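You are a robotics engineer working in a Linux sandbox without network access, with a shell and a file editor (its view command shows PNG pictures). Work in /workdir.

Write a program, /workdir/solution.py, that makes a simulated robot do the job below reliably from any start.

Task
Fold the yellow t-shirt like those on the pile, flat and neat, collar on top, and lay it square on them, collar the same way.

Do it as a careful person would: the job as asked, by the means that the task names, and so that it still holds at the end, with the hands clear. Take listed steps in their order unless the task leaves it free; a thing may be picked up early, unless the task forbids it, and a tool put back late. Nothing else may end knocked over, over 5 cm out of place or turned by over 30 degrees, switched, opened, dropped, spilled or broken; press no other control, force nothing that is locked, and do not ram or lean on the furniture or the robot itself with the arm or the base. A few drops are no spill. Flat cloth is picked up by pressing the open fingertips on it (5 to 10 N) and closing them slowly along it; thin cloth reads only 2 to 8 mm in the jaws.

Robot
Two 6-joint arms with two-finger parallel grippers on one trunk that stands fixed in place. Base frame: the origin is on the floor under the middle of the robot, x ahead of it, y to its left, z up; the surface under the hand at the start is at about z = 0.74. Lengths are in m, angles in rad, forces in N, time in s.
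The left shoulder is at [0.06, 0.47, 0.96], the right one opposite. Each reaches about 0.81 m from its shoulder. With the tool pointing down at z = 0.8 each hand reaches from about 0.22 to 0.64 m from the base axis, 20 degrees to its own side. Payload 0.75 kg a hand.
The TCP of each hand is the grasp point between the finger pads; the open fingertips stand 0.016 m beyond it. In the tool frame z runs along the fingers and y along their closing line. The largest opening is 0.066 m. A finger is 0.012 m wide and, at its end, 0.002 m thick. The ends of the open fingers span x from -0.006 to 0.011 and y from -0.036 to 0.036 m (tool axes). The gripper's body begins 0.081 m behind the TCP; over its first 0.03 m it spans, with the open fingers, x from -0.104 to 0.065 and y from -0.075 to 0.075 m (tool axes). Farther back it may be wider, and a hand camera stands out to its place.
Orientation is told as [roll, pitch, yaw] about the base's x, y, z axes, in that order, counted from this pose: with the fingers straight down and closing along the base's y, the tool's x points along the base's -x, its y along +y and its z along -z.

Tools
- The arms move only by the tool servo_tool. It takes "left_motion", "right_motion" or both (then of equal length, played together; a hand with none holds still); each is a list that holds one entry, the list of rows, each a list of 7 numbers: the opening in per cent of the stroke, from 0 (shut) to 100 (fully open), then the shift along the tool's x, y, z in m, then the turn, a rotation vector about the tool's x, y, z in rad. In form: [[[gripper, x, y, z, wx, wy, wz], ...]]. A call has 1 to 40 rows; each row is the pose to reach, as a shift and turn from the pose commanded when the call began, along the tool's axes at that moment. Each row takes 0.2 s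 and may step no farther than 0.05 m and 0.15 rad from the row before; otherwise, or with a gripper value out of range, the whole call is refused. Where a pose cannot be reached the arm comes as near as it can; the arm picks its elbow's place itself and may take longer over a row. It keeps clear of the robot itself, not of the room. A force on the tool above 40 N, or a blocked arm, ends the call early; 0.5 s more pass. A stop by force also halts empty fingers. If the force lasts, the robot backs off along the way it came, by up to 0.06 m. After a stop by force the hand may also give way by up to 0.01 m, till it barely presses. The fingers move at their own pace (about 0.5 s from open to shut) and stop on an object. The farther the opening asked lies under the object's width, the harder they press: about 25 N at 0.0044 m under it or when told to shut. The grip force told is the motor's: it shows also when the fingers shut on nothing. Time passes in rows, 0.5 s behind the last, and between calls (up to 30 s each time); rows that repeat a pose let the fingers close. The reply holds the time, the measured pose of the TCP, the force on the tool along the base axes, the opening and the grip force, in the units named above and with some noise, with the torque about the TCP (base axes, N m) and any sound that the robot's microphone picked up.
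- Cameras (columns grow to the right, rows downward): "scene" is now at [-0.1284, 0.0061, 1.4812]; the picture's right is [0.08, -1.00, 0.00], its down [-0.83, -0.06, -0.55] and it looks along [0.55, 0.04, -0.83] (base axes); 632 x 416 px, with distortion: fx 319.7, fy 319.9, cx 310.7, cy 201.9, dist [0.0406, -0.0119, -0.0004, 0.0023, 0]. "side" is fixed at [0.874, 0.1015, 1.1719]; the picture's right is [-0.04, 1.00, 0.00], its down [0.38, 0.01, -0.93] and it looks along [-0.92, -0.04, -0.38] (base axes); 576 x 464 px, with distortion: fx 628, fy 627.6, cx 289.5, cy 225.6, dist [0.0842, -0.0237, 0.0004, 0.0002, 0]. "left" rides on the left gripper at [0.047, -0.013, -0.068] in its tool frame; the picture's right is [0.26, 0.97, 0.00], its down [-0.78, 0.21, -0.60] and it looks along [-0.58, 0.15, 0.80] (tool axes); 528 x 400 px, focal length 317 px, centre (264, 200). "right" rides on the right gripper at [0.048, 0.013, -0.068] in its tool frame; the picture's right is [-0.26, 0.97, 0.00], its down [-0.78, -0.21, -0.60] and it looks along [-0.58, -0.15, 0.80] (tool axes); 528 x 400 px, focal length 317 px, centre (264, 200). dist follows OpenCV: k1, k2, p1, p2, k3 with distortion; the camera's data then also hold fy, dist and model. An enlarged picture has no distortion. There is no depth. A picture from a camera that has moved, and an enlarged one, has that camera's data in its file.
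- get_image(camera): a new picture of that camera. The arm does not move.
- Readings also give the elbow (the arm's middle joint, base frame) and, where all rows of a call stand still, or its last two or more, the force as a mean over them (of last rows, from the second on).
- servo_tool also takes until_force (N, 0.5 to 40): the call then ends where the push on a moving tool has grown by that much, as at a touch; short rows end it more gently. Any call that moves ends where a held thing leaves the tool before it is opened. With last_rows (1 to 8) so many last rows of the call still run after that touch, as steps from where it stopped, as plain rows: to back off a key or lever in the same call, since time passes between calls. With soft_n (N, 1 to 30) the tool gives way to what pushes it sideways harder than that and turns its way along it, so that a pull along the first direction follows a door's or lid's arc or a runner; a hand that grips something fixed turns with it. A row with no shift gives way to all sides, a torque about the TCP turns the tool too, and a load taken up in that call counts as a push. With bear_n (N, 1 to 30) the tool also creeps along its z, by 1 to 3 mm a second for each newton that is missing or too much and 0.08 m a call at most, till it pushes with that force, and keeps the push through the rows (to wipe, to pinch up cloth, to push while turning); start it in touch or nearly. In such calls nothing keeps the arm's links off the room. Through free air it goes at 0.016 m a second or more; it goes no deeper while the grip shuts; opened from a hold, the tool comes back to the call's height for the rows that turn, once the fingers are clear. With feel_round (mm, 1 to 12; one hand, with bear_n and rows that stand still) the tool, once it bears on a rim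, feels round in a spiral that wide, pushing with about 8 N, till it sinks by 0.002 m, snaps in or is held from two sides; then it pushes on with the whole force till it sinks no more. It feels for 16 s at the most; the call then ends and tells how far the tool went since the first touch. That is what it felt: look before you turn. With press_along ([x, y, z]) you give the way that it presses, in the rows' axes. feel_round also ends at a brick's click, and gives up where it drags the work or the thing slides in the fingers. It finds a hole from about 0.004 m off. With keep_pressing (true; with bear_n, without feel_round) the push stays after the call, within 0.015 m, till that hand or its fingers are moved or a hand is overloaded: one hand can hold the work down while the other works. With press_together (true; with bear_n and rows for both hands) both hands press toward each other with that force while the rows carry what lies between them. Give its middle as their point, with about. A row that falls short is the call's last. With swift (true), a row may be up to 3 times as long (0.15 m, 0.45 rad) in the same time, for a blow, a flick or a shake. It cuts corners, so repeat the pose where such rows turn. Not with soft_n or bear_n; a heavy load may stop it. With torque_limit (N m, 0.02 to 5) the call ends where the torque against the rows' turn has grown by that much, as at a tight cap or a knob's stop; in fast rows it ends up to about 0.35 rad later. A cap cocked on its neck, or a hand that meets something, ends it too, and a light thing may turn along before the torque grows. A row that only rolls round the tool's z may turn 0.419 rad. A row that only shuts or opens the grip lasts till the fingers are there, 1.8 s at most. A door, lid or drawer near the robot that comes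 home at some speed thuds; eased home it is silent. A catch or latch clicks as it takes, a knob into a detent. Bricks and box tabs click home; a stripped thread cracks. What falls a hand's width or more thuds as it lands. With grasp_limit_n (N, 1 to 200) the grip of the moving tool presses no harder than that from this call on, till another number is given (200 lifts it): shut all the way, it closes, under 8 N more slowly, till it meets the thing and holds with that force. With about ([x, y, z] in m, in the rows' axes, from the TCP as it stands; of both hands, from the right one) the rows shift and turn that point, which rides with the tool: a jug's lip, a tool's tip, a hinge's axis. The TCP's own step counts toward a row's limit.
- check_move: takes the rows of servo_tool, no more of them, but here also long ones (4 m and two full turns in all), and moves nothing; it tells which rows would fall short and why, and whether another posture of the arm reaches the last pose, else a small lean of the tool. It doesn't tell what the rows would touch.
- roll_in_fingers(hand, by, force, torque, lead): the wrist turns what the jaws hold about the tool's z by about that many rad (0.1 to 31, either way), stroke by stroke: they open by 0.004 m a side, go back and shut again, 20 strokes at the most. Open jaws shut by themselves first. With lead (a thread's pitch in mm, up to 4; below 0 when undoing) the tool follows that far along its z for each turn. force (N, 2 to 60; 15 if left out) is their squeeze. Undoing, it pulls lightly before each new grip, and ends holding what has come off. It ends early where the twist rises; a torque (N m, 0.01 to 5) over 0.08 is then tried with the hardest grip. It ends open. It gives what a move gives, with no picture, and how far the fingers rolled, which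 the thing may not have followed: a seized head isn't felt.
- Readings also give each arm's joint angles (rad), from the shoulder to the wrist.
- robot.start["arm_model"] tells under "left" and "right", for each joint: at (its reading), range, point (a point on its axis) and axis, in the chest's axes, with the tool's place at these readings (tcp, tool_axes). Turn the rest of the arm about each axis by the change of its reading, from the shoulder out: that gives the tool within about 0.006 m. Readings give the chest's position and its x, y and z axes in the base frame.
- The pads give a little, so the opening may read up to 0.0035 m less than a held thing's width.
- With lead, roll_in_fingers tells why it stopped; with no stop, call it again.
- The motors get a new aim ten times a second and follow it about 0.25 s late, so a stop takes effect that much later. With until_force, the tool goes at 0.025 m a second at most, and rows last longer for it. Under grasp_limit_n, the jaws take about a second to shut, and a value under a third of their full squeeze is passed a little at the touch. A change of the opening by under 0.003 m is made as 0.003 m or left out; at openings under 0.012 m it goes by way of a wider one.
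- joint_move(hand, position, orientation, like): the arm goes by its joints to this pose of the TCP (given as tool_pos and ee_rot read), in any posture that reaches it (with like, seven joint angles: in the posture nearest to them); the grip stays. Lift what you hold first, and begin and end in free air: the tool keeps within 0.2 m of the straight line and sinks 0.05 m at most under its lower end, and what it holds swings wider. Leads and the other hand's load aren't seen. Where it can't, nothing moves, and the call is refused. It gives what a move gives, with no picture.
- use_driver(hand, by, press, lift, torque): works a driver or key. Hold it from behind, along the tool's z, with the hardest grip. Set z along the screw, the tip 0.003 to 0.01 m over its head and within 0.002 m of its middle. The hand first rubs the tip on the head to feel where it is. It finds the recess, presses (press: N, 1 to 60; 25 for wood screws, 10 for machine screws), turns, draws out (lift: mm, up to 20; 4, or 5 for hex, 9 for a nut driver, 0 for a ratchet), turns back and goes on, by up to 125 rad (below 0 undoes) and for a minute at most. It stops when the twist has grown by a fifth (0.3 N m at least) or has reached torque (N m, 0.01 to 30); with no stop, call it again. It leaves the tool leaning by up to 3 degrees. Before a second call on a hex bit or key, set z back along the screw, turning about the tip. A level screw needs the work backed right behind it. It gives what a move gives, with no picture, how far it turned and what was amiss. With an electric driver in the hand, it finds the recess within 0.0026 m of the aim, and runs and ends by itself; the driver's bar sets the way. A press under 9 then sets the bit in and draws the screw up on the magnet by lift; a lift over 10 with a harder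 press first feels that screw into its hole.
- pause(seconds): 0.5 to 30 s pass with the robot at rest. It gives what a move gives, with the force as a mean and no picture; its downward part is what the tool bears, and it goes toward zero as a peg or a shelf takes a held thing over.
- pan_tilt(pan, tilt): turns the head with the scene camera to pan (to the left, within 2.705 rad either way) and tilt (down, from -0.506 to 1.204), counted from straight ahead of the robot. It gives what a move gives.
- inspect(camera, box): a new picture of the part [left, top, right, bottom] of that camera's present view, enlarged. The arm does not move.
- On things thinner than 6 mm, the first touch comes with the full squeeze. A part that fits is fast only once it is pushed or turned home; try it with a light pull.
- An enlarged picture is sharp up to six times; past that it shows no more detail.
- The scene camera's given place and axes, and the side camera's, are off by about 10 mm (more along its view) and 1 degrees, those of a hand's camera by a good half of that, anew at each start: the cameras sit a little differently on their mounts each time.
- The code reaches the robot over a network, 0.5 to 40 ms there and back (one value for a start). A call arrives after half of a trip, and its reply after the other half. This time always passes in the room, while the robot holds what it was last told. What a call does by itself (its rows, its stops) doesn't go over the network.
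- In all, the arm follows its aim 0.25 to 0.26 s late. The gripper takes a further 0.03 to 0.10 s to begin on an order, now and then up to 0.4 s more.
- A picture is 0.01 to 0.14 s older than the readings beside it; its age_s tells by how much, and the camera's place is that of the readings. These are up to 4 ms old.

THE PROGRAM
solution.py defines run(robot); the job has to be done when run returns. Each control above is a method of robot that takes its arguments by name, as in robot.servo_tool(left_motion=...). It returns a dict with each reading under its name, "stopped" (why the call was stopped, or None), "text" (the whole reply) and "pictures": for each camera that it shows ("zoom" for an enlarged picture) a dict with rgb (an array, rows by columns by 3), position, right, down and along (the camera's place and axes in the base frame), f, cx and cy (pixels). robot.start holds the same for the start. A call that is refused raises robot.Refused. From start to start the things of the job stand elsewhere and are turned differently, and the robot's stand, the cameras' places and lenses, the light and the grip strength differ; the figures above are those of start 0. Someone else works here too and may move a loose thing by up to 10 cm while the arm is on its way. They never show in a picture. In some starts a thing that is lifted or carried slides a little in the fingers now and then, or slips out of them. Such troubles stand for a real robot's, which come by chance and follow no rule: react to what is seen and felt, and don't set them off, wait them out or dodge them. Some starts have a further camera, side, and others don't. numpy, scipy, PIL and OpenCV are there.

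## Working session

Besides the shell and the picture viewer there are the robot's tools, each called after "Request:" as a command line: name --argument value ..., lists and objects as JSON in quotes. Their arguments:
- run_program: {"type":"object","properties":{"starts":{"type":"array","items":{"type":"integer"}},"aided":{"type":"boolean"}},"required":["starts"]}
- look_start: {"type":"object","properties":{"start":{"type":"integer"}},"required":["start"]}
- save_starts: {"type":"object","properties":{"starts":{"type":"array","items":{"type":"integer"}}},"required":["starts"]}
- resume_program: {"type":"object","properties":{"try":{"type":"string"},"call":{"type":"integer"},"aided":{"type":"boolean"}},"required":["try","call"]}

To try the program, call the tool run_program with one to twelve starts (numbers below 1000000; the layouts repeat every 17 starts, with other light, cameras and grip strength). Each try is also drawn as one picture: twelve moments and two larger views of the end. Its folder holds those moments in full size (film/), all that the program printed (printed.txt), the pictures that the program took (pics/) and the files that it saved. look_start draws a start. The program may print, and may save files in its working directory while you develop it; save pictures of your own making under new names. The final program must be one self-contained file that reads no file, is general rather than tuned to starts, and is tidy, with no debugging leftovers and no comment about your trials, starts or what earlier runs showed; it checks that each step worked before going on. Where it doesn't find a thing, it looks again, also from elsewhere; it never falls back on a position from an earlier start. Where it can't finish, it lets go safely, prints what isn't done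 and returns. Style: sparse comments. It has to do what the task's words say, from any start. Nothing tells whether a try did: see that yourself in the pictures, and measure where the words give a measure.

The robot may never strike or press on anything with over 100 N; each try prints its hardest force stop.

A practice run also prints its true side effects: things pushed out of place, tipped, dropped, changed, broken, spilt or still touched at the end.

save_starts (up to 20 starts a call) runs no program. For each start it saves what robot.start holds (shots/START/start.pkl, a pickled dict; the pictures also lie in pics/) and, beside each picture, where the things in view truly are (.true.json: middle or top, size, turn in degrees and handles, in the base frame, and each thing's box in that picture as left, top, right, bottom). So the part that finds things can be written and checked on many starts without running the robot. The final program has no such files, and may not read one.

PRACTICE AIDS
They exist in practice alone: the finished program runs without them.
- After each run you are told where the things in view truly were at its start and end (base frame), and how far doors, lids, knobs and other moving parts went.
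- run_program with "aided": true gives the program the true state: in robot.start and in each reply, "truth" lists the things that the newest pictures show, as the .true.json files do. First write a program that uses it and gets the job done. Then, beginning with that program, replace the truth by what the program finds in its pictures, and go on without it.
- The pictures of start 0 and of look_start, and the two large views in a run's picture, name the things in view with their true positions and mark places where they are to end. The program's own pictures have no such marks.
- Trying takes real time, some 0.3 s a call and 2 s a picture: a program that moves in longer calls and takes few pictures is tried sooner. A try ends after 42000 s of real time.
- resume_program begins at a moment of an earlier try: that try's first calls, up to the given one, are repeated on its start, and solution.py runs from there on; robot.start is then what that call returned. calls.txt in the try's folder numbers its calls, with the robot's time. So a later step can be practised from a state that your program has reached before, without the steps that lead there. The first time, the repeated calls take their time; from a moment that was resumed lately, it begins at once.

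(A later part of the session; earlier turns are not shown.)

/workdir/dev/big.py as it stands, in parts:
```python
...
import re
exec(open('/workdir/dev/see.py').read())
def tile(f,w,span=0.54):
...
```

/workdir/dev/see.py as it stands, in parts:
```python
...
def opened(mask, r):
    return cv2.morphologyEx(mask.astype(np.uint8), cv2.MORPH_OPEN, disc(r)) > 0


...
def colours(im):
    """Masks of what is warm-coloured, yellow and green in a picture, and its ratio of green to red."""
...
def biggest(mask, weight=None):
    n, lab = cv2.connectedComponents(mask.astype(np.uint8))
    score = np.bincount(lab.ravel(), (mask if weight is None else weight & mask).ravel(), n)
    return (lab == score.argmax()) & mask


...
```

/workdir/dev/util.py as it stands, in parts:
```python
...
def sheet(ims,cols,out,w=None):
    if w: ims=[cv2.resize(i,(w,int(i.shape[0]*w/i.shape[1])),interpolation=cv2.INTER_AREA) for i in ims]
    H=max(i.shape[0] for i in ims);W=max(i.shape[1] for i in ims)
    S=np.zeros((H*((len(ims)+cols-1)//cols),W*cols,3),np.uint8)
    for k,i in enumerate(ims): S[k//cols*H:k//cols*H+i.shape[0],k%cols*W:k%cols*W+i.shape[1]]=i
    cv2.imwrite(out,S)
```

View /workdir/dev/s.png

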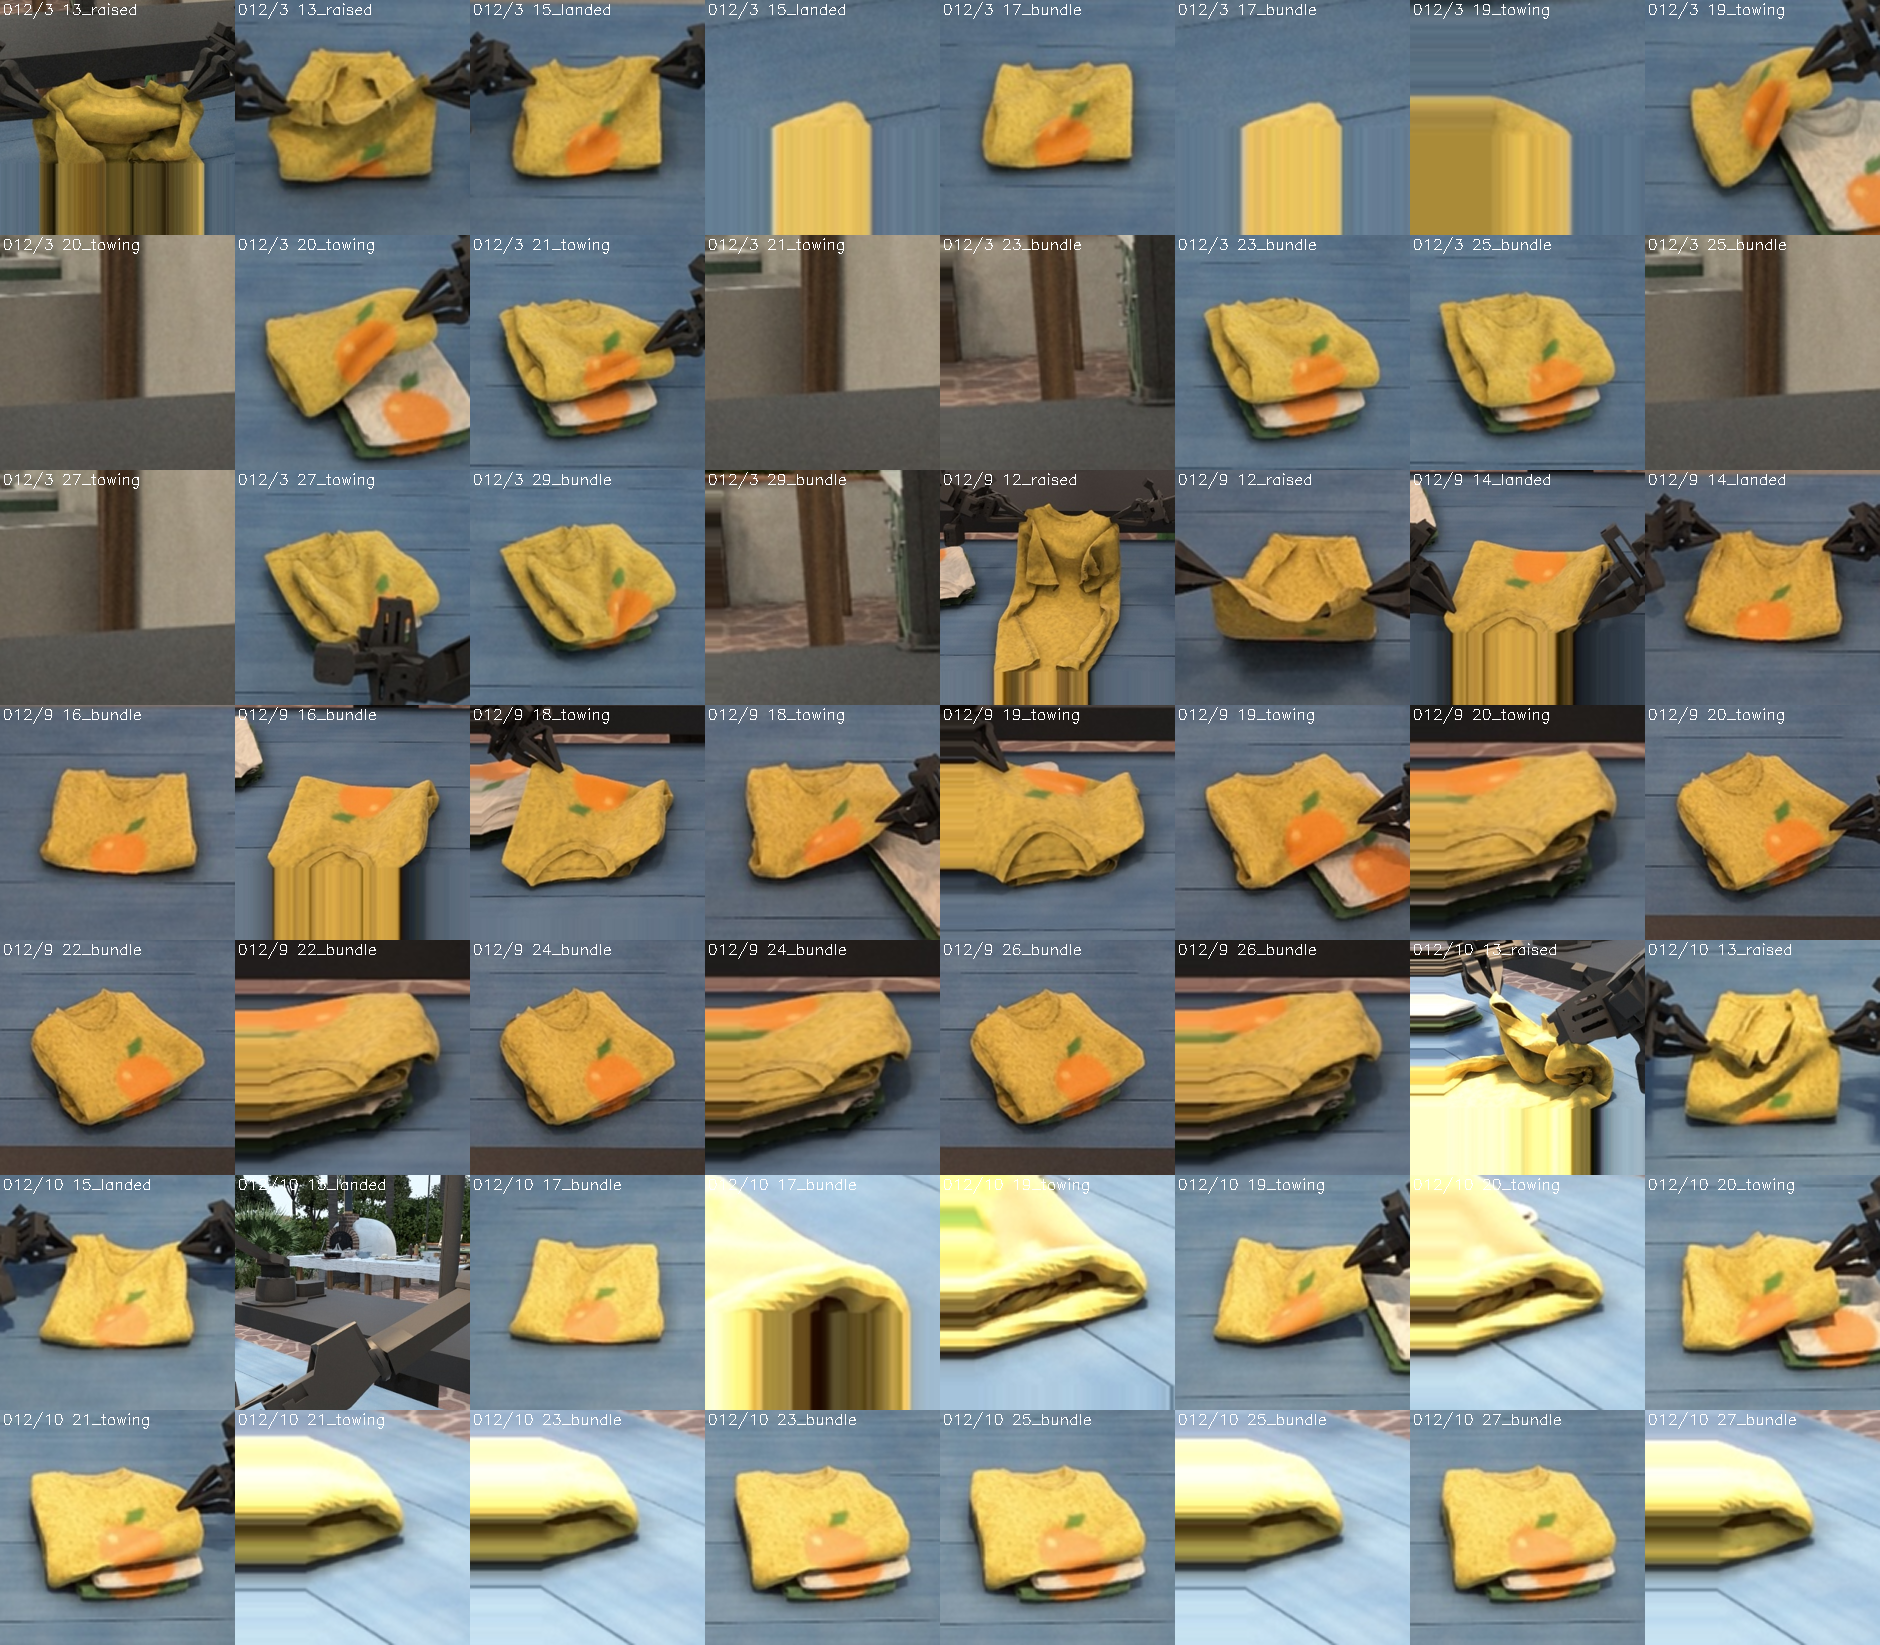

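View /workdir/runs/012_start10/film.png

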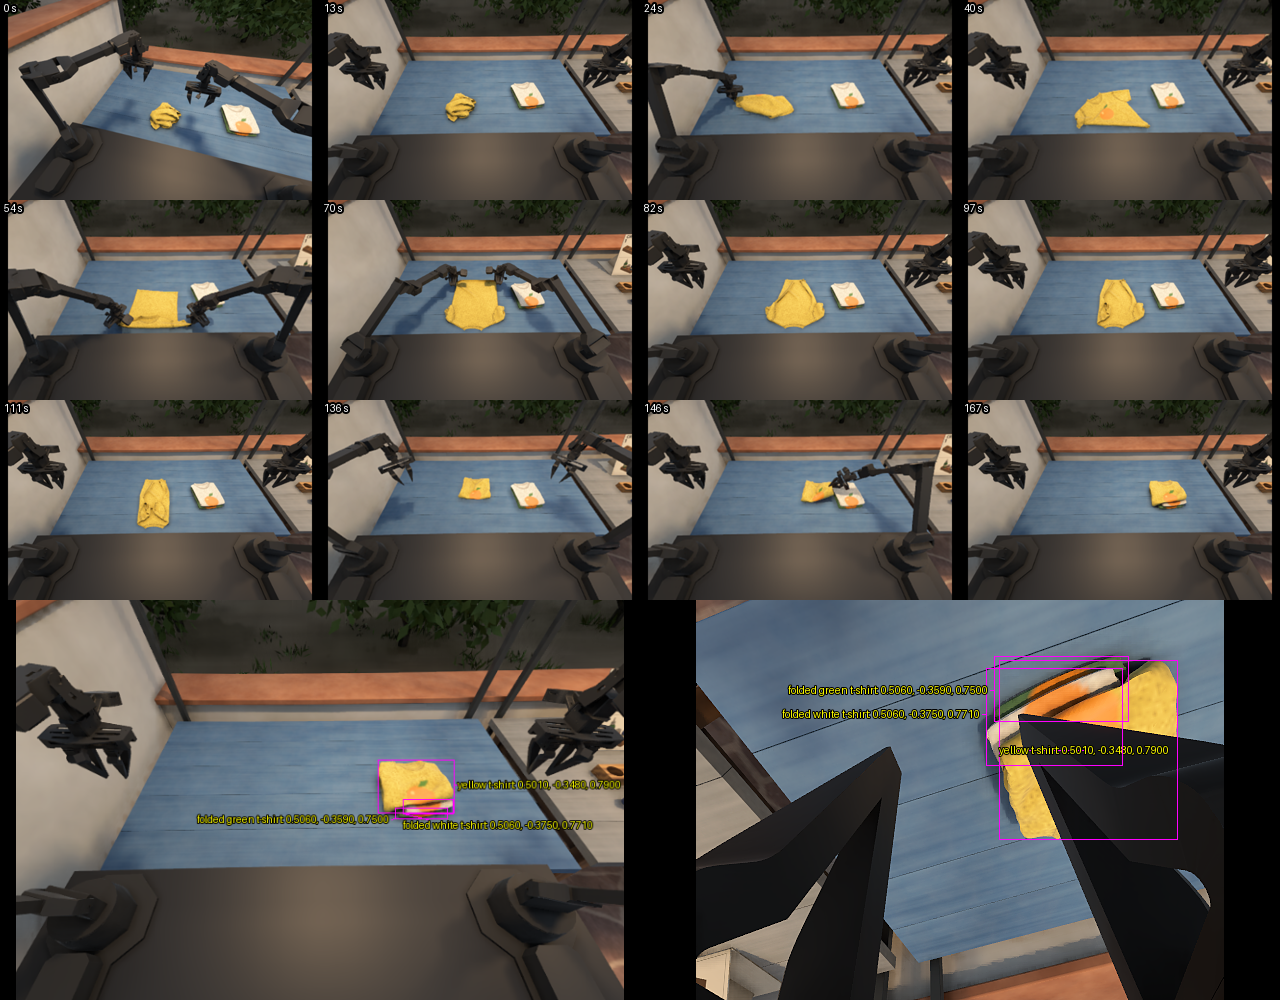

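```bash
cd /workdir/runs; ls 012_start10/film; grep -E "truth" 012_start10/log.txt | tail -22 | cut -c1-220; for k in 0 2 3 4 6 7 9 10 11 13 16; do echo $k $(grep -A0 -E "truth" 012_start$k/log.txt | sed 's/.*top //' | tr '\n' ' '); done
```

```text
00_0s.png
01_13s.png
02_24s.png
03_40s.png
04_54s.png
05_70s.png
06_82s.png
07_97s.png
08_111s.png
09_136s.png
10_146s.png
11_167s.png
     truth [[0.429, 0.011, 0.742], [0.267, -0.206, 0.747], [0.564, -0.087, 0.747], [0.312, 0.213, 0.741]] neck [0.496, 0.156, 0.742] open 0.67 top 0.767
     truth [[0.577, 0.134, 0.742], [0.52, -0.172, 0.742], [0.245, -0.17, 0.751], [0.319, 0.247, 0.765]] neck [0.339, 0.072, 0.746] open 0.71 top 0.77
     truth [[0.649, 0.141, 0.753], [0.649, -0.162, 0.757], [0.361, -0.181, 0.741], [0.378, 0.196, 0.741]] neck [0.249, 0.02, 0.742] open 0.89 top 0.778
     truth [[0.647, 0.019, 0.755], [0.669, -0.066, 0.762], [0.389, -0.179, 0.741], [0.392, 0.198, 0.741]] neck [0.261, 0.014, 0.742] open 0.75 top 0.776
     truth [[0.646, 0.019, 0.756], [0.669, -0.066, 0.762], [0.389, -0.179, 0.741], [0.373, 0.085, 0.768]] neck [0.262, 0.015, 0.742] open 0.68 top 0.786
     truth [[0.646, 0.019, 0.756], [0.669, -0.066, 0.762], [0.389, -0.179, 0.741], [0.376, 0.061, 0.766]] neck [0.261, 0.014, 0.742] open 0.68 top 0.779
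     truth [[0.646, 0.019, 0.756], [0.67, -0.06, 0.763], [0.39, -0.033, 0.774], [0.376, 0.061, 0.766]] neck [0.261, 0.013, 0.742] open 0.59 top 0.784
     truth [[0.646, 0.019, 0.756], [0.67, -0.049, 0.763], [0.391, 0.027, 0.759], [0.376, 0.061, 0.766]] neck [0.261, 0.013, 0.742] open 0.56 top 0.779
     truth [[0.642, 0.022, 0.755], [0.665, -0.046, 0.766], [0.478, 0.001, 0.746], [0.434, 0.068, 0.757]] neck [0.469, -0.006, 0.835] open 0.38 top 0.869
     truth [[0.642, 0.022, 0.755], [0.665, -0.046, 0.766], [0.478, 0.001, 0.746], [0.434, 0.068, 0.757]] neck [0.469, -0.011, 0.83] open 0.38 top 0.87
     truth [[0.648, 0.029, 0.756], [0.671, -0.046, 0.754], [0.559, -0.012, 0.751], [0.538, 0.074, 0.753]] neck [0.684, -0.014, 0.753] open 0.3 top 0.797
     truth [[0.647, 0.03, 0.754], [0.671, -0.045, 0.754], [0.559, -0.012, 0.75], [0.538, 0.074, 0.753]] neck [0.681, -0.014, 0.746] open 0.31 top 0.791
     truth [[0.647, 0.03, 0.754], [0.671, -0.045, 0.754], [0.559, -0.012, 0.75], [0.538, 0.074, 0.753]] neck [0.681, -0.014, 0.746] open 0.31 top 0.791
     truth [[0.606, -0.136, 0.753], [0.614, -0.219, 0.756], [0.521, -0.172, 0.765], [0.5, -0.088, 0.753]] neck [0.632, -0.187, 0.748] open 0.26 top 0.845
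     truth [[0.583, -0.221, 0.767], [0.602, -0.287, 0.782], [0.508, -0.269, 0.778], [0.475, -0.191, 0.753]] neck [0.614, -0.268, 0.78] open 0.27 top 0.844
     truth [[0.572, -0.306, 0.799], [0.597, -0.383, 0.783], [0.5, -0.365, 0.79], [0.462, -0.279, 0.778]] neck [0.607, -0.351, 0.783] open 0.3 top 0.831
     truth [[0.572, -0.305, 0.798], [0.597, -0.383, 0.783], [0.5, -0.363, 0.786], [0.462, -0.278, 0.777]] neck [0.608, -0.35, 0.783] open 0.3 top 0.821
     truth [[0.572, -0.305, 0.798], [0.597, -0.383, 0.783], [0.5, -0.363, 0.786], [0.462, -0.278, 0.777]] neck [0.608, -0.35, 0.783] open 0.3 top 0.821
     truth [[0.572, -0.305, 0.796], [0.599, -0.384, 0.783], [0.5, -0.363, 0.787], [0.462, -0.278, 0.777]] neck [0.608, -0.356, 0.783] open 0.3 top 0.82
     truth [[0.572, -0.305, 0.796], [0.599, -0.384, 0.783], [0.5, -0.363, 0.787], [0.462, -0.278, 0.777]] neck [0.608, -0.356, 0.783] open 0.3 top 0.82
     truth [[0.572, -0.305, 0.797], [0.601, -0.388, 0.783], [0.5, -0.363, 0.786], [0.462, -0.278, 0.777]] neck [0.608, -0.361, 0.783] open 0.3 top 0.82
     truth [[0.572, -0.305, 0.797], [0.601, -0.388, 0.783], [0.5, -0.363, 0.786], [0.462, -0.278, 0.777]] neck [0.608, -0.361, 0.783] open 0.3 top 0.82
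0 0.813 -- 0.782 -- 0.77 -- 0.766 -- 0.77 -- 0.773 -- 0.797 -- 0.779 -- 0.793 -- 0.779 -- 0.858 -- 0.858 -- 0.785 -- 0.801 -- 0.801 -- 0.889 -- 0.888 -- 0.835 -- 0.824 -- 0.824 -- 0.825 -- 0.825 -- 0.825 -- 0.825
2 0.813 -- 0.787 -- 0.768 -- 0.769 -- 0.769 -- 0.776 -- 0.786 -- 0.783 -- 0.785 -- 0.782 -- 0.951 -- 0.951 -- 0.787 -- 0.787 -- 0.787 -- 0.833 -- 0.834 -- 0.814 -- 0.813 -- 0.812 -- 0.811
3 0.813 -- 0.778 -- 0.77 -- 0.764 -- 0.771 -- 0.781 -- 0.79 -- 0.781 -- 0.79 -- 0.779 -- 0.885 -- 0.887 -- 0.805 -- 0.791 -- 0.791 -- 0.904 -- 0.889 -- 0.839 -- 0.827 -- 0.827 -- 0.824 -- 0.824 -- 0.827 -- 0.824 -- 0.824
4 0.813 -- 0.782 -- 0.772 -- 0.765 -- 0.774 -- 0.773 -- 0.784 -- 0.778 -- 0.787 -- 0.778 -- 0.933 -- 0.933 -- 0.785 -- 0.785 -- 0.785 -- 0.872 -- 0.878 -- 0.827 -- 0.822 -- 0.822 -- 0.822 -- 0.822 -- 0.825 -- 0.822 -- 0.822
6 0.813 -- 0.787 -- 0.773 -- 0.773 -- 0.772 -- 0.773 -- 0.78 -- 0.776 -- 0.789 -- 0.778 -- 0.85 -- 0.85 -- 0.786 -- 0.787 -- 0.787 -- 0.852 -- 0.855 -- 0.825 -- 0.826 -- 0.826 -- 0.825 -- 0.825
7 0.813 -- 0.791 -- 0.767 -- 0.775 -- 0.772 -- 0.772 -- 0.796 -- 0.799 -- 0.799 -- 0.799 -- 0.96 -- 0.96 -- 0.804 -- 0.802 -- 0.802 -- 1.01 -- 0.893 -- 0.844 -- 0.842 -- 0.842 -- 0.84
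9 0.813 -- 0.801 -- 0.766 -- 0.771 -- 0.773 -- 0.782 -- 0.775 -- 0.791 -- 0.775 -- 0.934 -- 0.934 -- 0.793 -- 0.792 -- 0.792 -- 0.842 -- 0.841 -- 0.827 -- 0.816 -- 0.816 -- 0.814 -- 0.814 -- 0.814 -- 0.814
10 0.813 -- 0.785 -- 0.767 -- 0.77 -- 0.778 -- 0.776 -- 0.786 -- 0.779 -- 0.784 -- 0.779 -- 0.869 -- 0.87 -- 0.797 -- 0.791 -- 0.791 -- 0.845 -- 0.844 -- 0.831 -- 0.821 -- 0.821 -- 0.82 -- 0.82 -- 0.82 -- 0.82
11 0.813 -- 0.783 -- 0.763 -- 0.77 -- 0.77 -- 0.775 -- 0.791 -- 0.776 -- 0.795 -- 0.776 -- 0.932 -- 0.932 -- 0.787 -- 0.786 -- 0.786 -- 0.907 -- 0.906 -- 0.832 -- 0.829 -- 0.829 -- 0.826 -- 0.826 -- 0.825 -- 0.825
13 0.813 -- 0.792 -- 0.765 -- 0.768 -- 0.77 -- 0.785 -- 0.772 -- 0.788 -- 0.778 -- 0.777 -- 0.896 -- 0.897 -- 0.796 -- 0.787 -- 0.787 -- 1.007 -- 0.886 -- 0.848 -- 0.845 -- 0.845 -- 0.854 -- 0.854 -- 0.86 -- 0.855 -- 0.855
16 0.813 -- 0.786 -- 0.77 -- 0.769 -- 0.769 -- 0.784 -- 0.776 -- 0.786 -- 0.777 -- 0.779 -- 0.857 -- 0.857 -- 0.783 -- 0.801 -- 0.801 -- 0.844 -- 0.837 -- 0.838 -- 0.831 -- 0.831 -- 0.831 -- 0.83 -- 0.83 -- 0.821 -- 0.821
```

```bash
cd /workdir/dev; cat > jp.py <<'EOF'
"""jp.py RUN regex cols w starts...: crops of the head camera's jpgs (yellow shirt and surroundings)."""
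from util import *
import re
exec(open('/workdir/dev/see.py').read())
run,pat,cols,w=sys.argv[1],sys.argv[2],int(sys.argv[3]),int(sys.argv[4]); ims=[]
for k in sys.argv[5:]:
    for f in sorted(glob.glob(f'/workdir/runs/{run}_start{k}/[vwh]*.jpg'),key=lambda f:os.path.basename(f)[1:]):
        b=os.path.basename(f)
        if not re.search(pat,b): continue
        im=cv2.imread(f)
        if b[0]=='v':
            m=biggest(opened(colours(im[:,:,::-1].astype(np.float32))[1],2)); q=np.argwhere(m)
            c=(q.min(0)+q.max(0))//2; r=int(max(110,np.ptp(q,axis=0).max()*0.75))
            im=cv2.getRectSubPix(im,(2*r,int(1.5*r)),(float(c[1]+10),float(c[0])))
        o=cv2.resize(im,(w,w*3//4),interpolation=cv2.INTER_CUBIC)
        cv2.putText(o,f'{k} {b[:-4]}',(2,14),0,.5,(255,255,255),1); ims.append(o)
sheet(ims,cols,'/workdir/dev/s.png')
EOF
python3 jp.py 012 '^v.*(towing|bundle)' 5 380 2 10 6 16; python3 -c "
import cv2;print(cv2.imread('/workdir/runs/012_start10/v20_towing.jpg').shape)"
```

```text
(415, 632, 3)
```

View /workdir/dev/s.png

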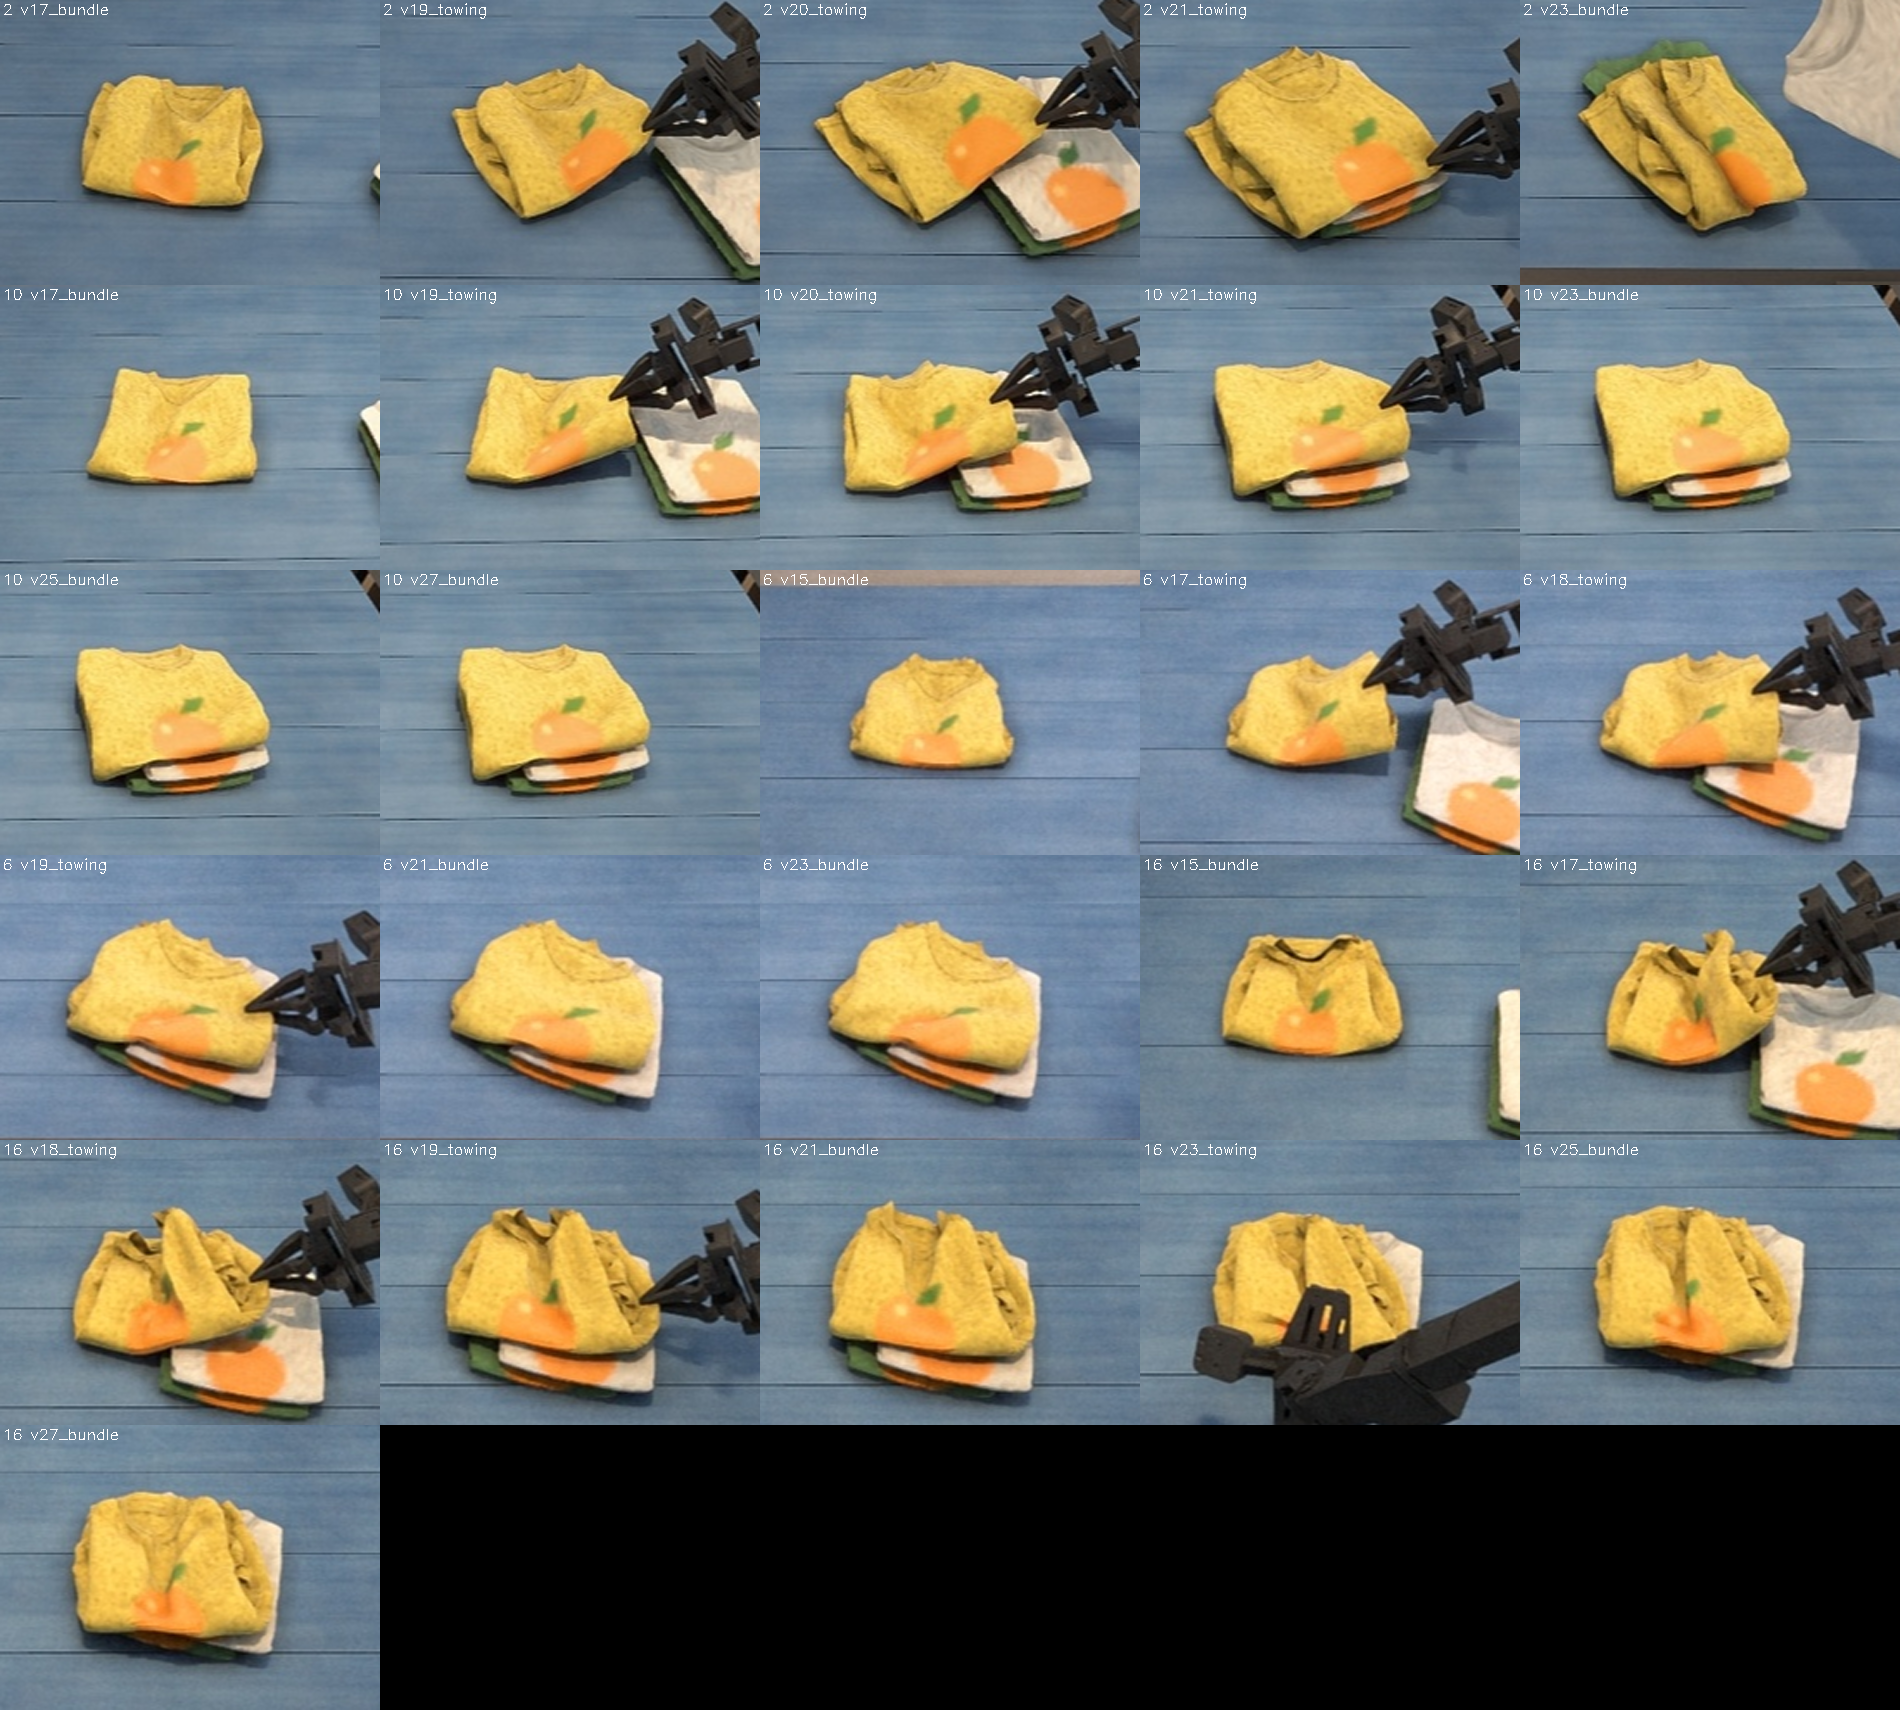

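```bash
cd /workdir/runs; cat 012_start10/v22_bundle.json; echo; cat 012_start10/v16_bundle.json; echo; sed -n '/^bundle/,$p' 012_start2/log.txt | cut -c1-200 | head -60; tail -32 012_start2/calls.txt | cut -c1-260
```

```text
{"truth": {"name": "yellow t-shirt", "centre": [0.501, -0.345, 0.79], "corners": [[0.435, -0.466, 0.796], [0.603, -0.446, 0.789], [0.594, -0.244, 0.794], [0.411, -0.245, 0.756]], "top_z": 0.821, "own_corners": [[0.572, -0.305, 0.798], [0.597, -0.383, 0.783], [0.5, -0.363, 0.786], [0.462, -0.278, 0.777]], "lies_open": 0.3, "neck": [0.608, -0.35, 0.783]}, "marks": [], "fix": [6.8225128781852425e-06, -0.003506477261733248, 0.004788259380669409, -0.0004493642651061696, 0.012760611913593909, -0.016803861054760467, 0.00021793879951878135, 0.0009678468350099944, -0.0002183685931649924, -0.000731567874911735]}
{"truth": {"name": "yellow t-shirt", "centre": [0.57, 0.004, 0.755], "corners": [[0.657, -0.108, 0.766], [0.673, 0.089, 0.774], [0.493, 0.127, 0.755], [0.477, -0.1, 0.754]], "top_z": 0.791, "own_corners": [[0.647, 0.03, 0.754], [0.671, -0.045, 0.754], [0.559, -0.012, 0.75], [0.538, 0.074, 0.753]], "lies_open": 0.31, "neck": [0.681, -0.014, 0.746]}, "marks": [], "fix": [6.8225128781852425e-06, -0.003506477261733248, 0.004788259380669409, -0.0004493642651061696, 0.012760611913593909, -0.016803861054760467, 0.00021793879951878135, 0.0009678468350099944, -0.0002183685931649924, -0.000731567874911735]}
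bundle [0.552 0.007] -6 [0.218 0.232] on pile [0.246 0.293] -27
     truth [[0.639, 0.063, 0.751], [0.633, -0.06, 0.754], [0.482, -0.064, 0.768], [0.555, 0.105, 0.766]] neck [0.635, -0.03, 0.753] open 0.31 top 0.787
v17_bundle
down t=125.8 real=3979  
     r [0.4488, -0.0781, 0.7733] err [2 1 7] rerr 0.01 F [-5.0, -7.4, 10.9] w 0.0558 1.0
nipped t=128.3 real=4206  
     r [0.4593, -0.066, 0.7953] err [ -2  -4 -15] rerr 0.03 F [-0.2, 0.2, -4.5] w 0.0081 3.7
tow [-0.081 -0.077] cost 0.11 to 22 want 21 tip [-0.078 -0.073]
     truth [[0.554, -0.037, 0.751], [0.613, -0.148, 0.754], [0.495, -0.218, 0.804], [0.46, -0.044, 0.765]] neck [0.599, -0.12, 0.753] open 0.3 top 0.833
v19_towing
     truth [[0.504, -0.129, 0.751], [0.575, -0.231, 0.752], [0.47, -0.326, 0.813], [0.413, -0.155, 0.765]] neck [0.559, -0.212, 0.755] open 0.29 top 0.834
v20_towing
     truth [[0.459, -0.219, 0.766], [0.529, -0.319, 0.797], [0.408, -0.432, 0.799], [0.363, -0.238, 0.76]] neck [0.512, -0.312, 0.798] open 0.31 top 0.814
v21_towing
   set down right off [2. 4.] z 0.8047
     truth [[0.427, -0.294, 0.774], [0.471, -0.387, 0.771], [0.333, -0.45, 0.791], [0.323, -0.314, 0.78]] neck [0.461, -0.356, 0.795] open 0.25 top 0.813
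v22_bundle area 0.0371
bundle [ 0.358 -0.363] 27 [0.215 0.202] on pile [-0.069  0.017] 6
     truth [[0.427, -0.294, 0.774], [0.471, -0.387, 0.772], [0.333, -0.449, 0.792], [0.323, -0.313, 0.78]] neck [0.461, -0.355, 0.795] open 0.25 top 0.812
v23_bundle
miss 0.089 [(np.float64(0.05), 14), (np.float64(0.08), 12), (np.float64(0.17), 10), (np.float64(0.18), 16)]
STOP t=141.0 real=5337 stopped in row 5 (right hand): the force on the tool passed its limit at 42 N (the readings are from after the stop); the commanded pose is now the measured one 
     l [0.2879, 0.4215, 1.0761] err [-2  2 -4] rerr 0.02 F [-1.0, 0.9, 0.0] w 0.0387 0.0
     r [0.4508, -0.3018, 0.8863] err [0 0 0] rerr 0.00 F [0.9, -0.1, -3.6] w 0.0561 0.1
FAILED a move was stopped
     truth [[0.426, -0.292, 0.775], [0.47, -0.393, 0.771], [0.332, -0.459, 0.779], [0.319, -0.311, 0.778]] neck [0.46, -0.359, 0.789] open 0.25 top 0.811
v24_failed area 0.0424
127 122.8 s get_image
128 122.9 s inspect
129 123.0 s check_move
130 123.0 s inspect
131 123.0 s get_image
132 124.9 s servo_tool
133 125.8 s servo_tool
134 128.3 s servo_tool
135 128.3 s get_image
136 131.1 s servo_tool
137 131.1 s inspect
138 131.1 s get_image
139 132.8 s servo_tool
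140 132.8 s inspect
141 132.8 s get_image
142 134.5 s servo_tool
143 134.6 s inspect
144 134.6 s get_image
145 135.6 s servo_tool
146 137.5 s servo_tool
147 138.8 s servo_tool
148 138.8 s get_image
149 138.9 s inspect
150 139.0 s check_move
151 139.0 s inspect
152 139.0 s get_image
153 141.0 s servo_tool
154 142.1 s servo_tool
155 143.5 s servo_tool
156 143.5 s get_image
157 143.6 s inspect
158 143.6 s check_move
```

```bash
cd /workdir/dev; python3 jp.py 012 '^h' 7 270 0 2 3 4 5 6 7 9 10 11 13 16; grep -A2 -E "^nipped" ../runs/012_start*/log.txt | grep -E " [lr] \[" | cut -c9-190
```

```text
012_start0/log.txt-     r [0.5646, -0.0515, 0.7743] err [ -2  -4 -20] rerr 0.03 F [3.8, 2.6, -3.9] w 0.0074 19.7
012_start10/log.txt-     l [0.2978, 0.1058, 0.7792] err [ 0  6 -9] rerr 0.02 F [0.9, -0.7, -4.9] w 0.0033 33.1
012_start10/log.txt-     r [0.2864, -0.0619, 0.778] err [ 0 -3 -8] rerr 0.01 F [-0.2, 1.0, -4.6] w 0.004 10.4
012_start10/log.txt-     r [0.5464, -0.0852, 0.7831] err [ -4  -1 -18] rerr 0.03 F [1.6, 0.8, -4.2] w 0.0061 27.7
012_start11/log.txt-     r [0.5801, -0.076, 0.7827] err [ -2  -1 -18] rerr 0.03 F [11.2, 6.3, -5.0] w 0.0048 22.3
012_start13/log.txt-     l [0.3236, 0.0952, 0.793] err [ 1  4 -9] rerr 0.03 F [1.8, -0.9, -4.6] w 0.0022 33.0
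012_start13/log.txt-     r [0.3247, -0.0676, 0.7827] err [ 1  1 -4] rerr 0.01 F [4.1, 4.4, -4.6] w 0.0029 33.0
012_start13/log.txt-     r [0.4938, 0.0202, 0.7973] err [ -3   0 -15] rerr 0.02 F [6.4, 11.9, -3.5] w 0.0035 33.5
012_start13/log.txt-     r [0.4724, -0.3192, 0.8277] err [ -3   3 -11] rerr 0.02 F [1.7, 0.3, -3.9] w 0.0035 22.8
012_start16/log.txt-     r [0.5611, -0.0605, 0.7702] err [ -3  -2 -17] rerr 0.03 F [9.0, 6.3, -4.6] w 0.0036 29.7
012_start16/log.txt-     r [0.3985, -0.2442, 0.8081] err [-2  3 -4] rerr 0.01 F [3.2, 3.2, -4.6] w 0.0034 32.8
012_start2/log.txt-     l [0.3127, 0.107, 0.7919] err [ 0 -1 -5] rerr 0.01 F [3.3, -2.7, -4.6] w 0.0031 23.8
012_start2/log.txt-     r [0.2996, -0.052, 0.7951] err [ 1 -2 -6] rerr 0.01 F [3.2, 4.8, -3.9] w 0.004 2.9
012_start2/log.txt-     r [0.4593, -0.066, 0.7953] err [ -2  -4 -15] rerr 0.03 F [-0.2, 0.2, -4.5] w 0.0081 3.7
012_start3/log.txt-     l [0.2952, 0.0835, 0.7752] err [ 2  5 -9] rerr 0.02 F [2.9, -2.9, -4.2] w 0.0032 29.2
012_start3/log.txt-     r [0.2867, -0.0757, 0.7726] err [-1 -4 -8] rerr 0.02 F [0.6, -0.8, -4.9] w 0.0032 29.2
012_start3/log.txt-     r [0.5264, -0.0844, 0.7604] err [ -3  -4 -19] rerr 0.03 F [3.4, 1.7, -4.3] w 0.0076 19.9
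012_start3/log.txt-     r [0.3922, -0.2761, 0.8103] err [-5  1 -6] rerr 0.01 F [-0.5, 0.4, -4.4] w 0.0065 15.8
012_start4/log.txt-     r [0.4973, -0.0688, 0.7729] err [ -2  -4 -14] rerr 0.03 F [3.1, 1.4, -2.1] w 0.0076 22.1
012_start4/log.txt-     r [0.3322, -0.398, 0.8202] err [-4  1 -5] rerr 0.02 F [-1.4, -0.3, -5.1] w 0.0041 7.0
012_start6/log.txt-     r [0.5647, -0.0697, 0.7876] err [ -1  -1 -17] rerr 0.02 F [13.9, 6.4, -4.8] w 0.0069 12.3
012_start7/log.txt-     l [0.3201, 0.0749, 0.7757] err [-1  4 -9] rerr 0.02 F [1.5, -0.9, -5.5] w 0.0044 33.2
012_start7/log.txt-     r [0.3243, -0.073, 0.7745] err [ -1  -3 -10] rerr 0.02 F [1.1, 1.5, -4.5] w 0.0041 7.2
012_start7/log.txt-     r [0.4907, -0.0021, 0.7663] err [ -4  -1 -17] rerr 0.03 F [10.6, 13.3, -4.3] w 0.0036 33.4
012_start9/log.txt-     l [0.2993, 0.1323, 0.7909] err [ 1  3 -8] rerr 0.03 F [-0.1, -0.2, -3.7] w 0.0018 27.4
012_start9/log.txt-     r [0.2823, -0.0477, 0.7904] err [ 1 -2 -6] rerr 0.01 F [3.3, 4.2, -4.3] w 0.0034 26.9
012_start9/log.txt-     r [0.4895, -0.0643, 0.7685] err [ -2  -4 -15] rerr 0.02 F [2.3, 1.5, -4.1] w 0.006 18.7
```

View /workdir/dev/s.png

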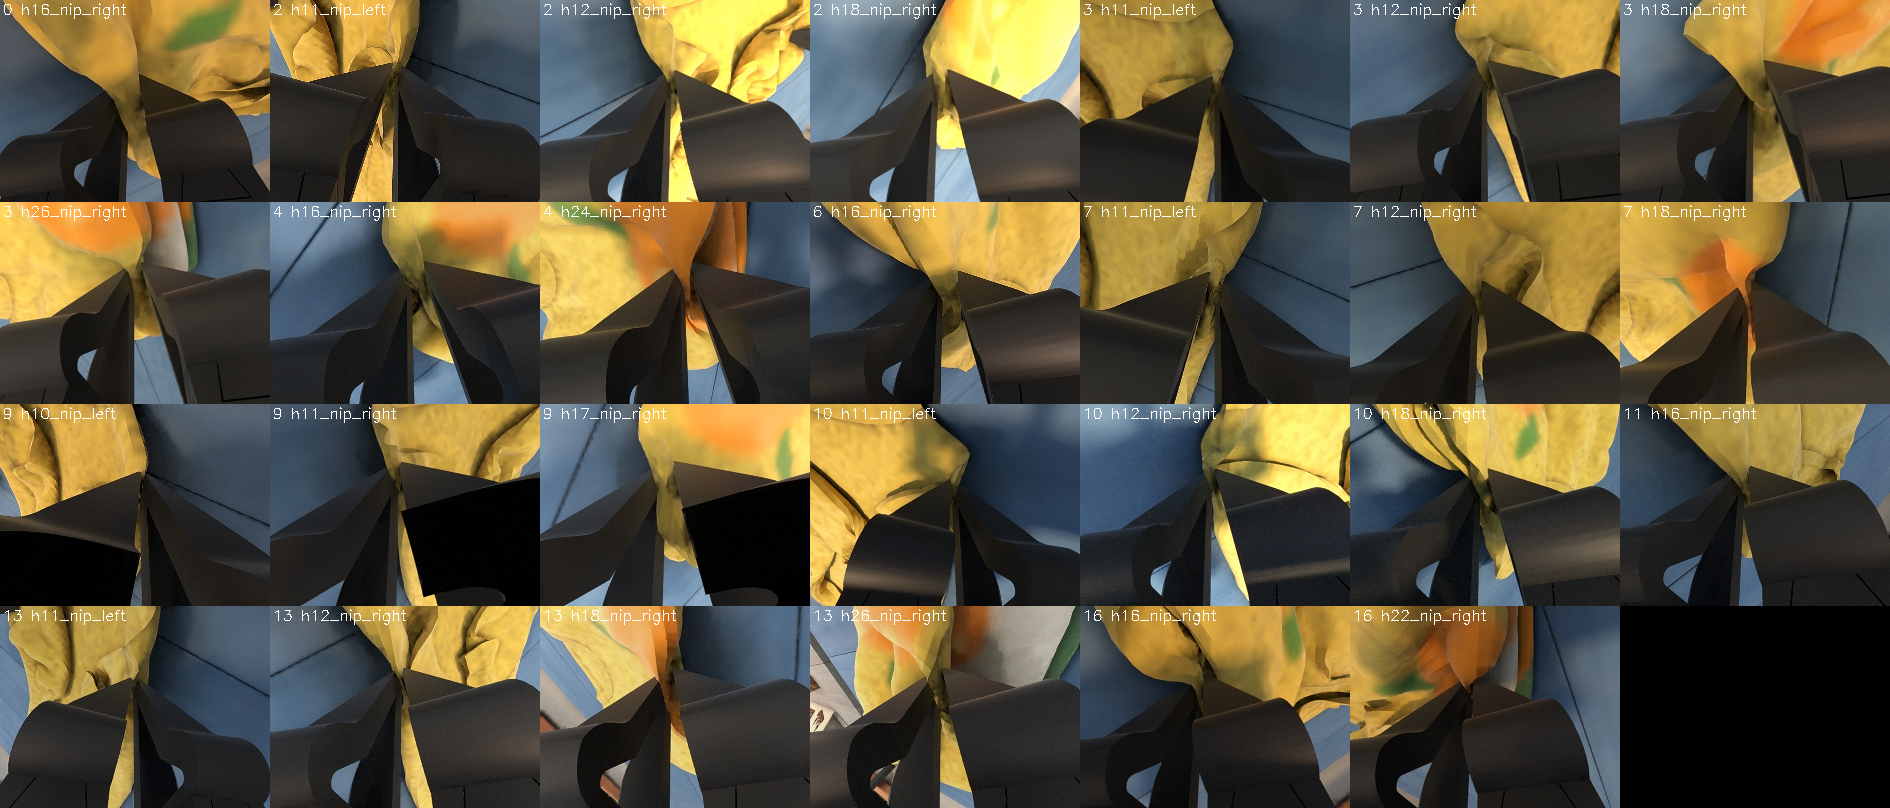

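```bash
cd /workdir/runs/012_start2; ls pics | tail -12; python3 -c "
import cv2,numpy as np,glob
fs=['v21_towing.jpg','v23_bundle.jpg']+sorted(glob.glob('pics/*scene.png'))[-2:]+sorted(glob.glob('w2*.jpg'))[-2:]
ims=[cv2.resize(cv2.imread(f),(632,416)) for f in fs]
while len(ims)%3: ims.append(ims[0]*0)
cv2.imwrite('/workdir/dev/s.png',np.vstack([np.hstack(ims[i:i+3]) for i in range(0,len(ims),3)])); print(fs)"; cat /workdir/shots/2/pics/000_scene.true.json | head -c 2500
```

```text
165_scene.json
165_scene.png
166_zoom.json
166_zoom.png
168_zoom.json
168_zoom.png
169_side.json
169_side.png
173_scene.json
173_scene.png
174_zoom.json
174_zoom.png
['v21_towing.jpg', 'v23_bundle.jpg', 'pics/165_scene.png', 'pics/173_scene.png', 'w21_towing.jpg', 'w23_bundle.jpg']
{"time_s": 0.0, "things": [{"name": "yellow t-shirt", "centre": [0.432, 0.026, 0.768], "corners": [[0.373, -0.07, 0.751], [0.519, -0.065, 0.747], [0.475, 0.115, 0.778], [0.379, 0.133, 0.753]], "top_z": 0.813, "own_corners": [[0.381, 0.067, 0.742], [0.372, -0.024, 0.742], [0.389, -0.061, 0.741], [0.424, 0.119, 0.741]], "lies_open": 0.21, "neck": [0.515, -0.033, 0.742], "box": [278, 140, 352, 194]}, {"name": "folded white t-shirt", "centre": [0.43, -0.359, 0.771], "size": [0.189, 0.229, 0.021], "yaw": -68.0, "tilt": 0, "foot_top_z": [0.761, 0.782], "box": [407, 140, 495, 208]}, {"name": "folded green t-shirt", "centre": [0.428, -0.356, 0.75], "size": [0.189, 0.229, 0.021], "yaw": -70.0, "tilt": 0, "foot_top_z": [0.738, 0.762], "box": [405, 159, 490, 214]}]}
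```

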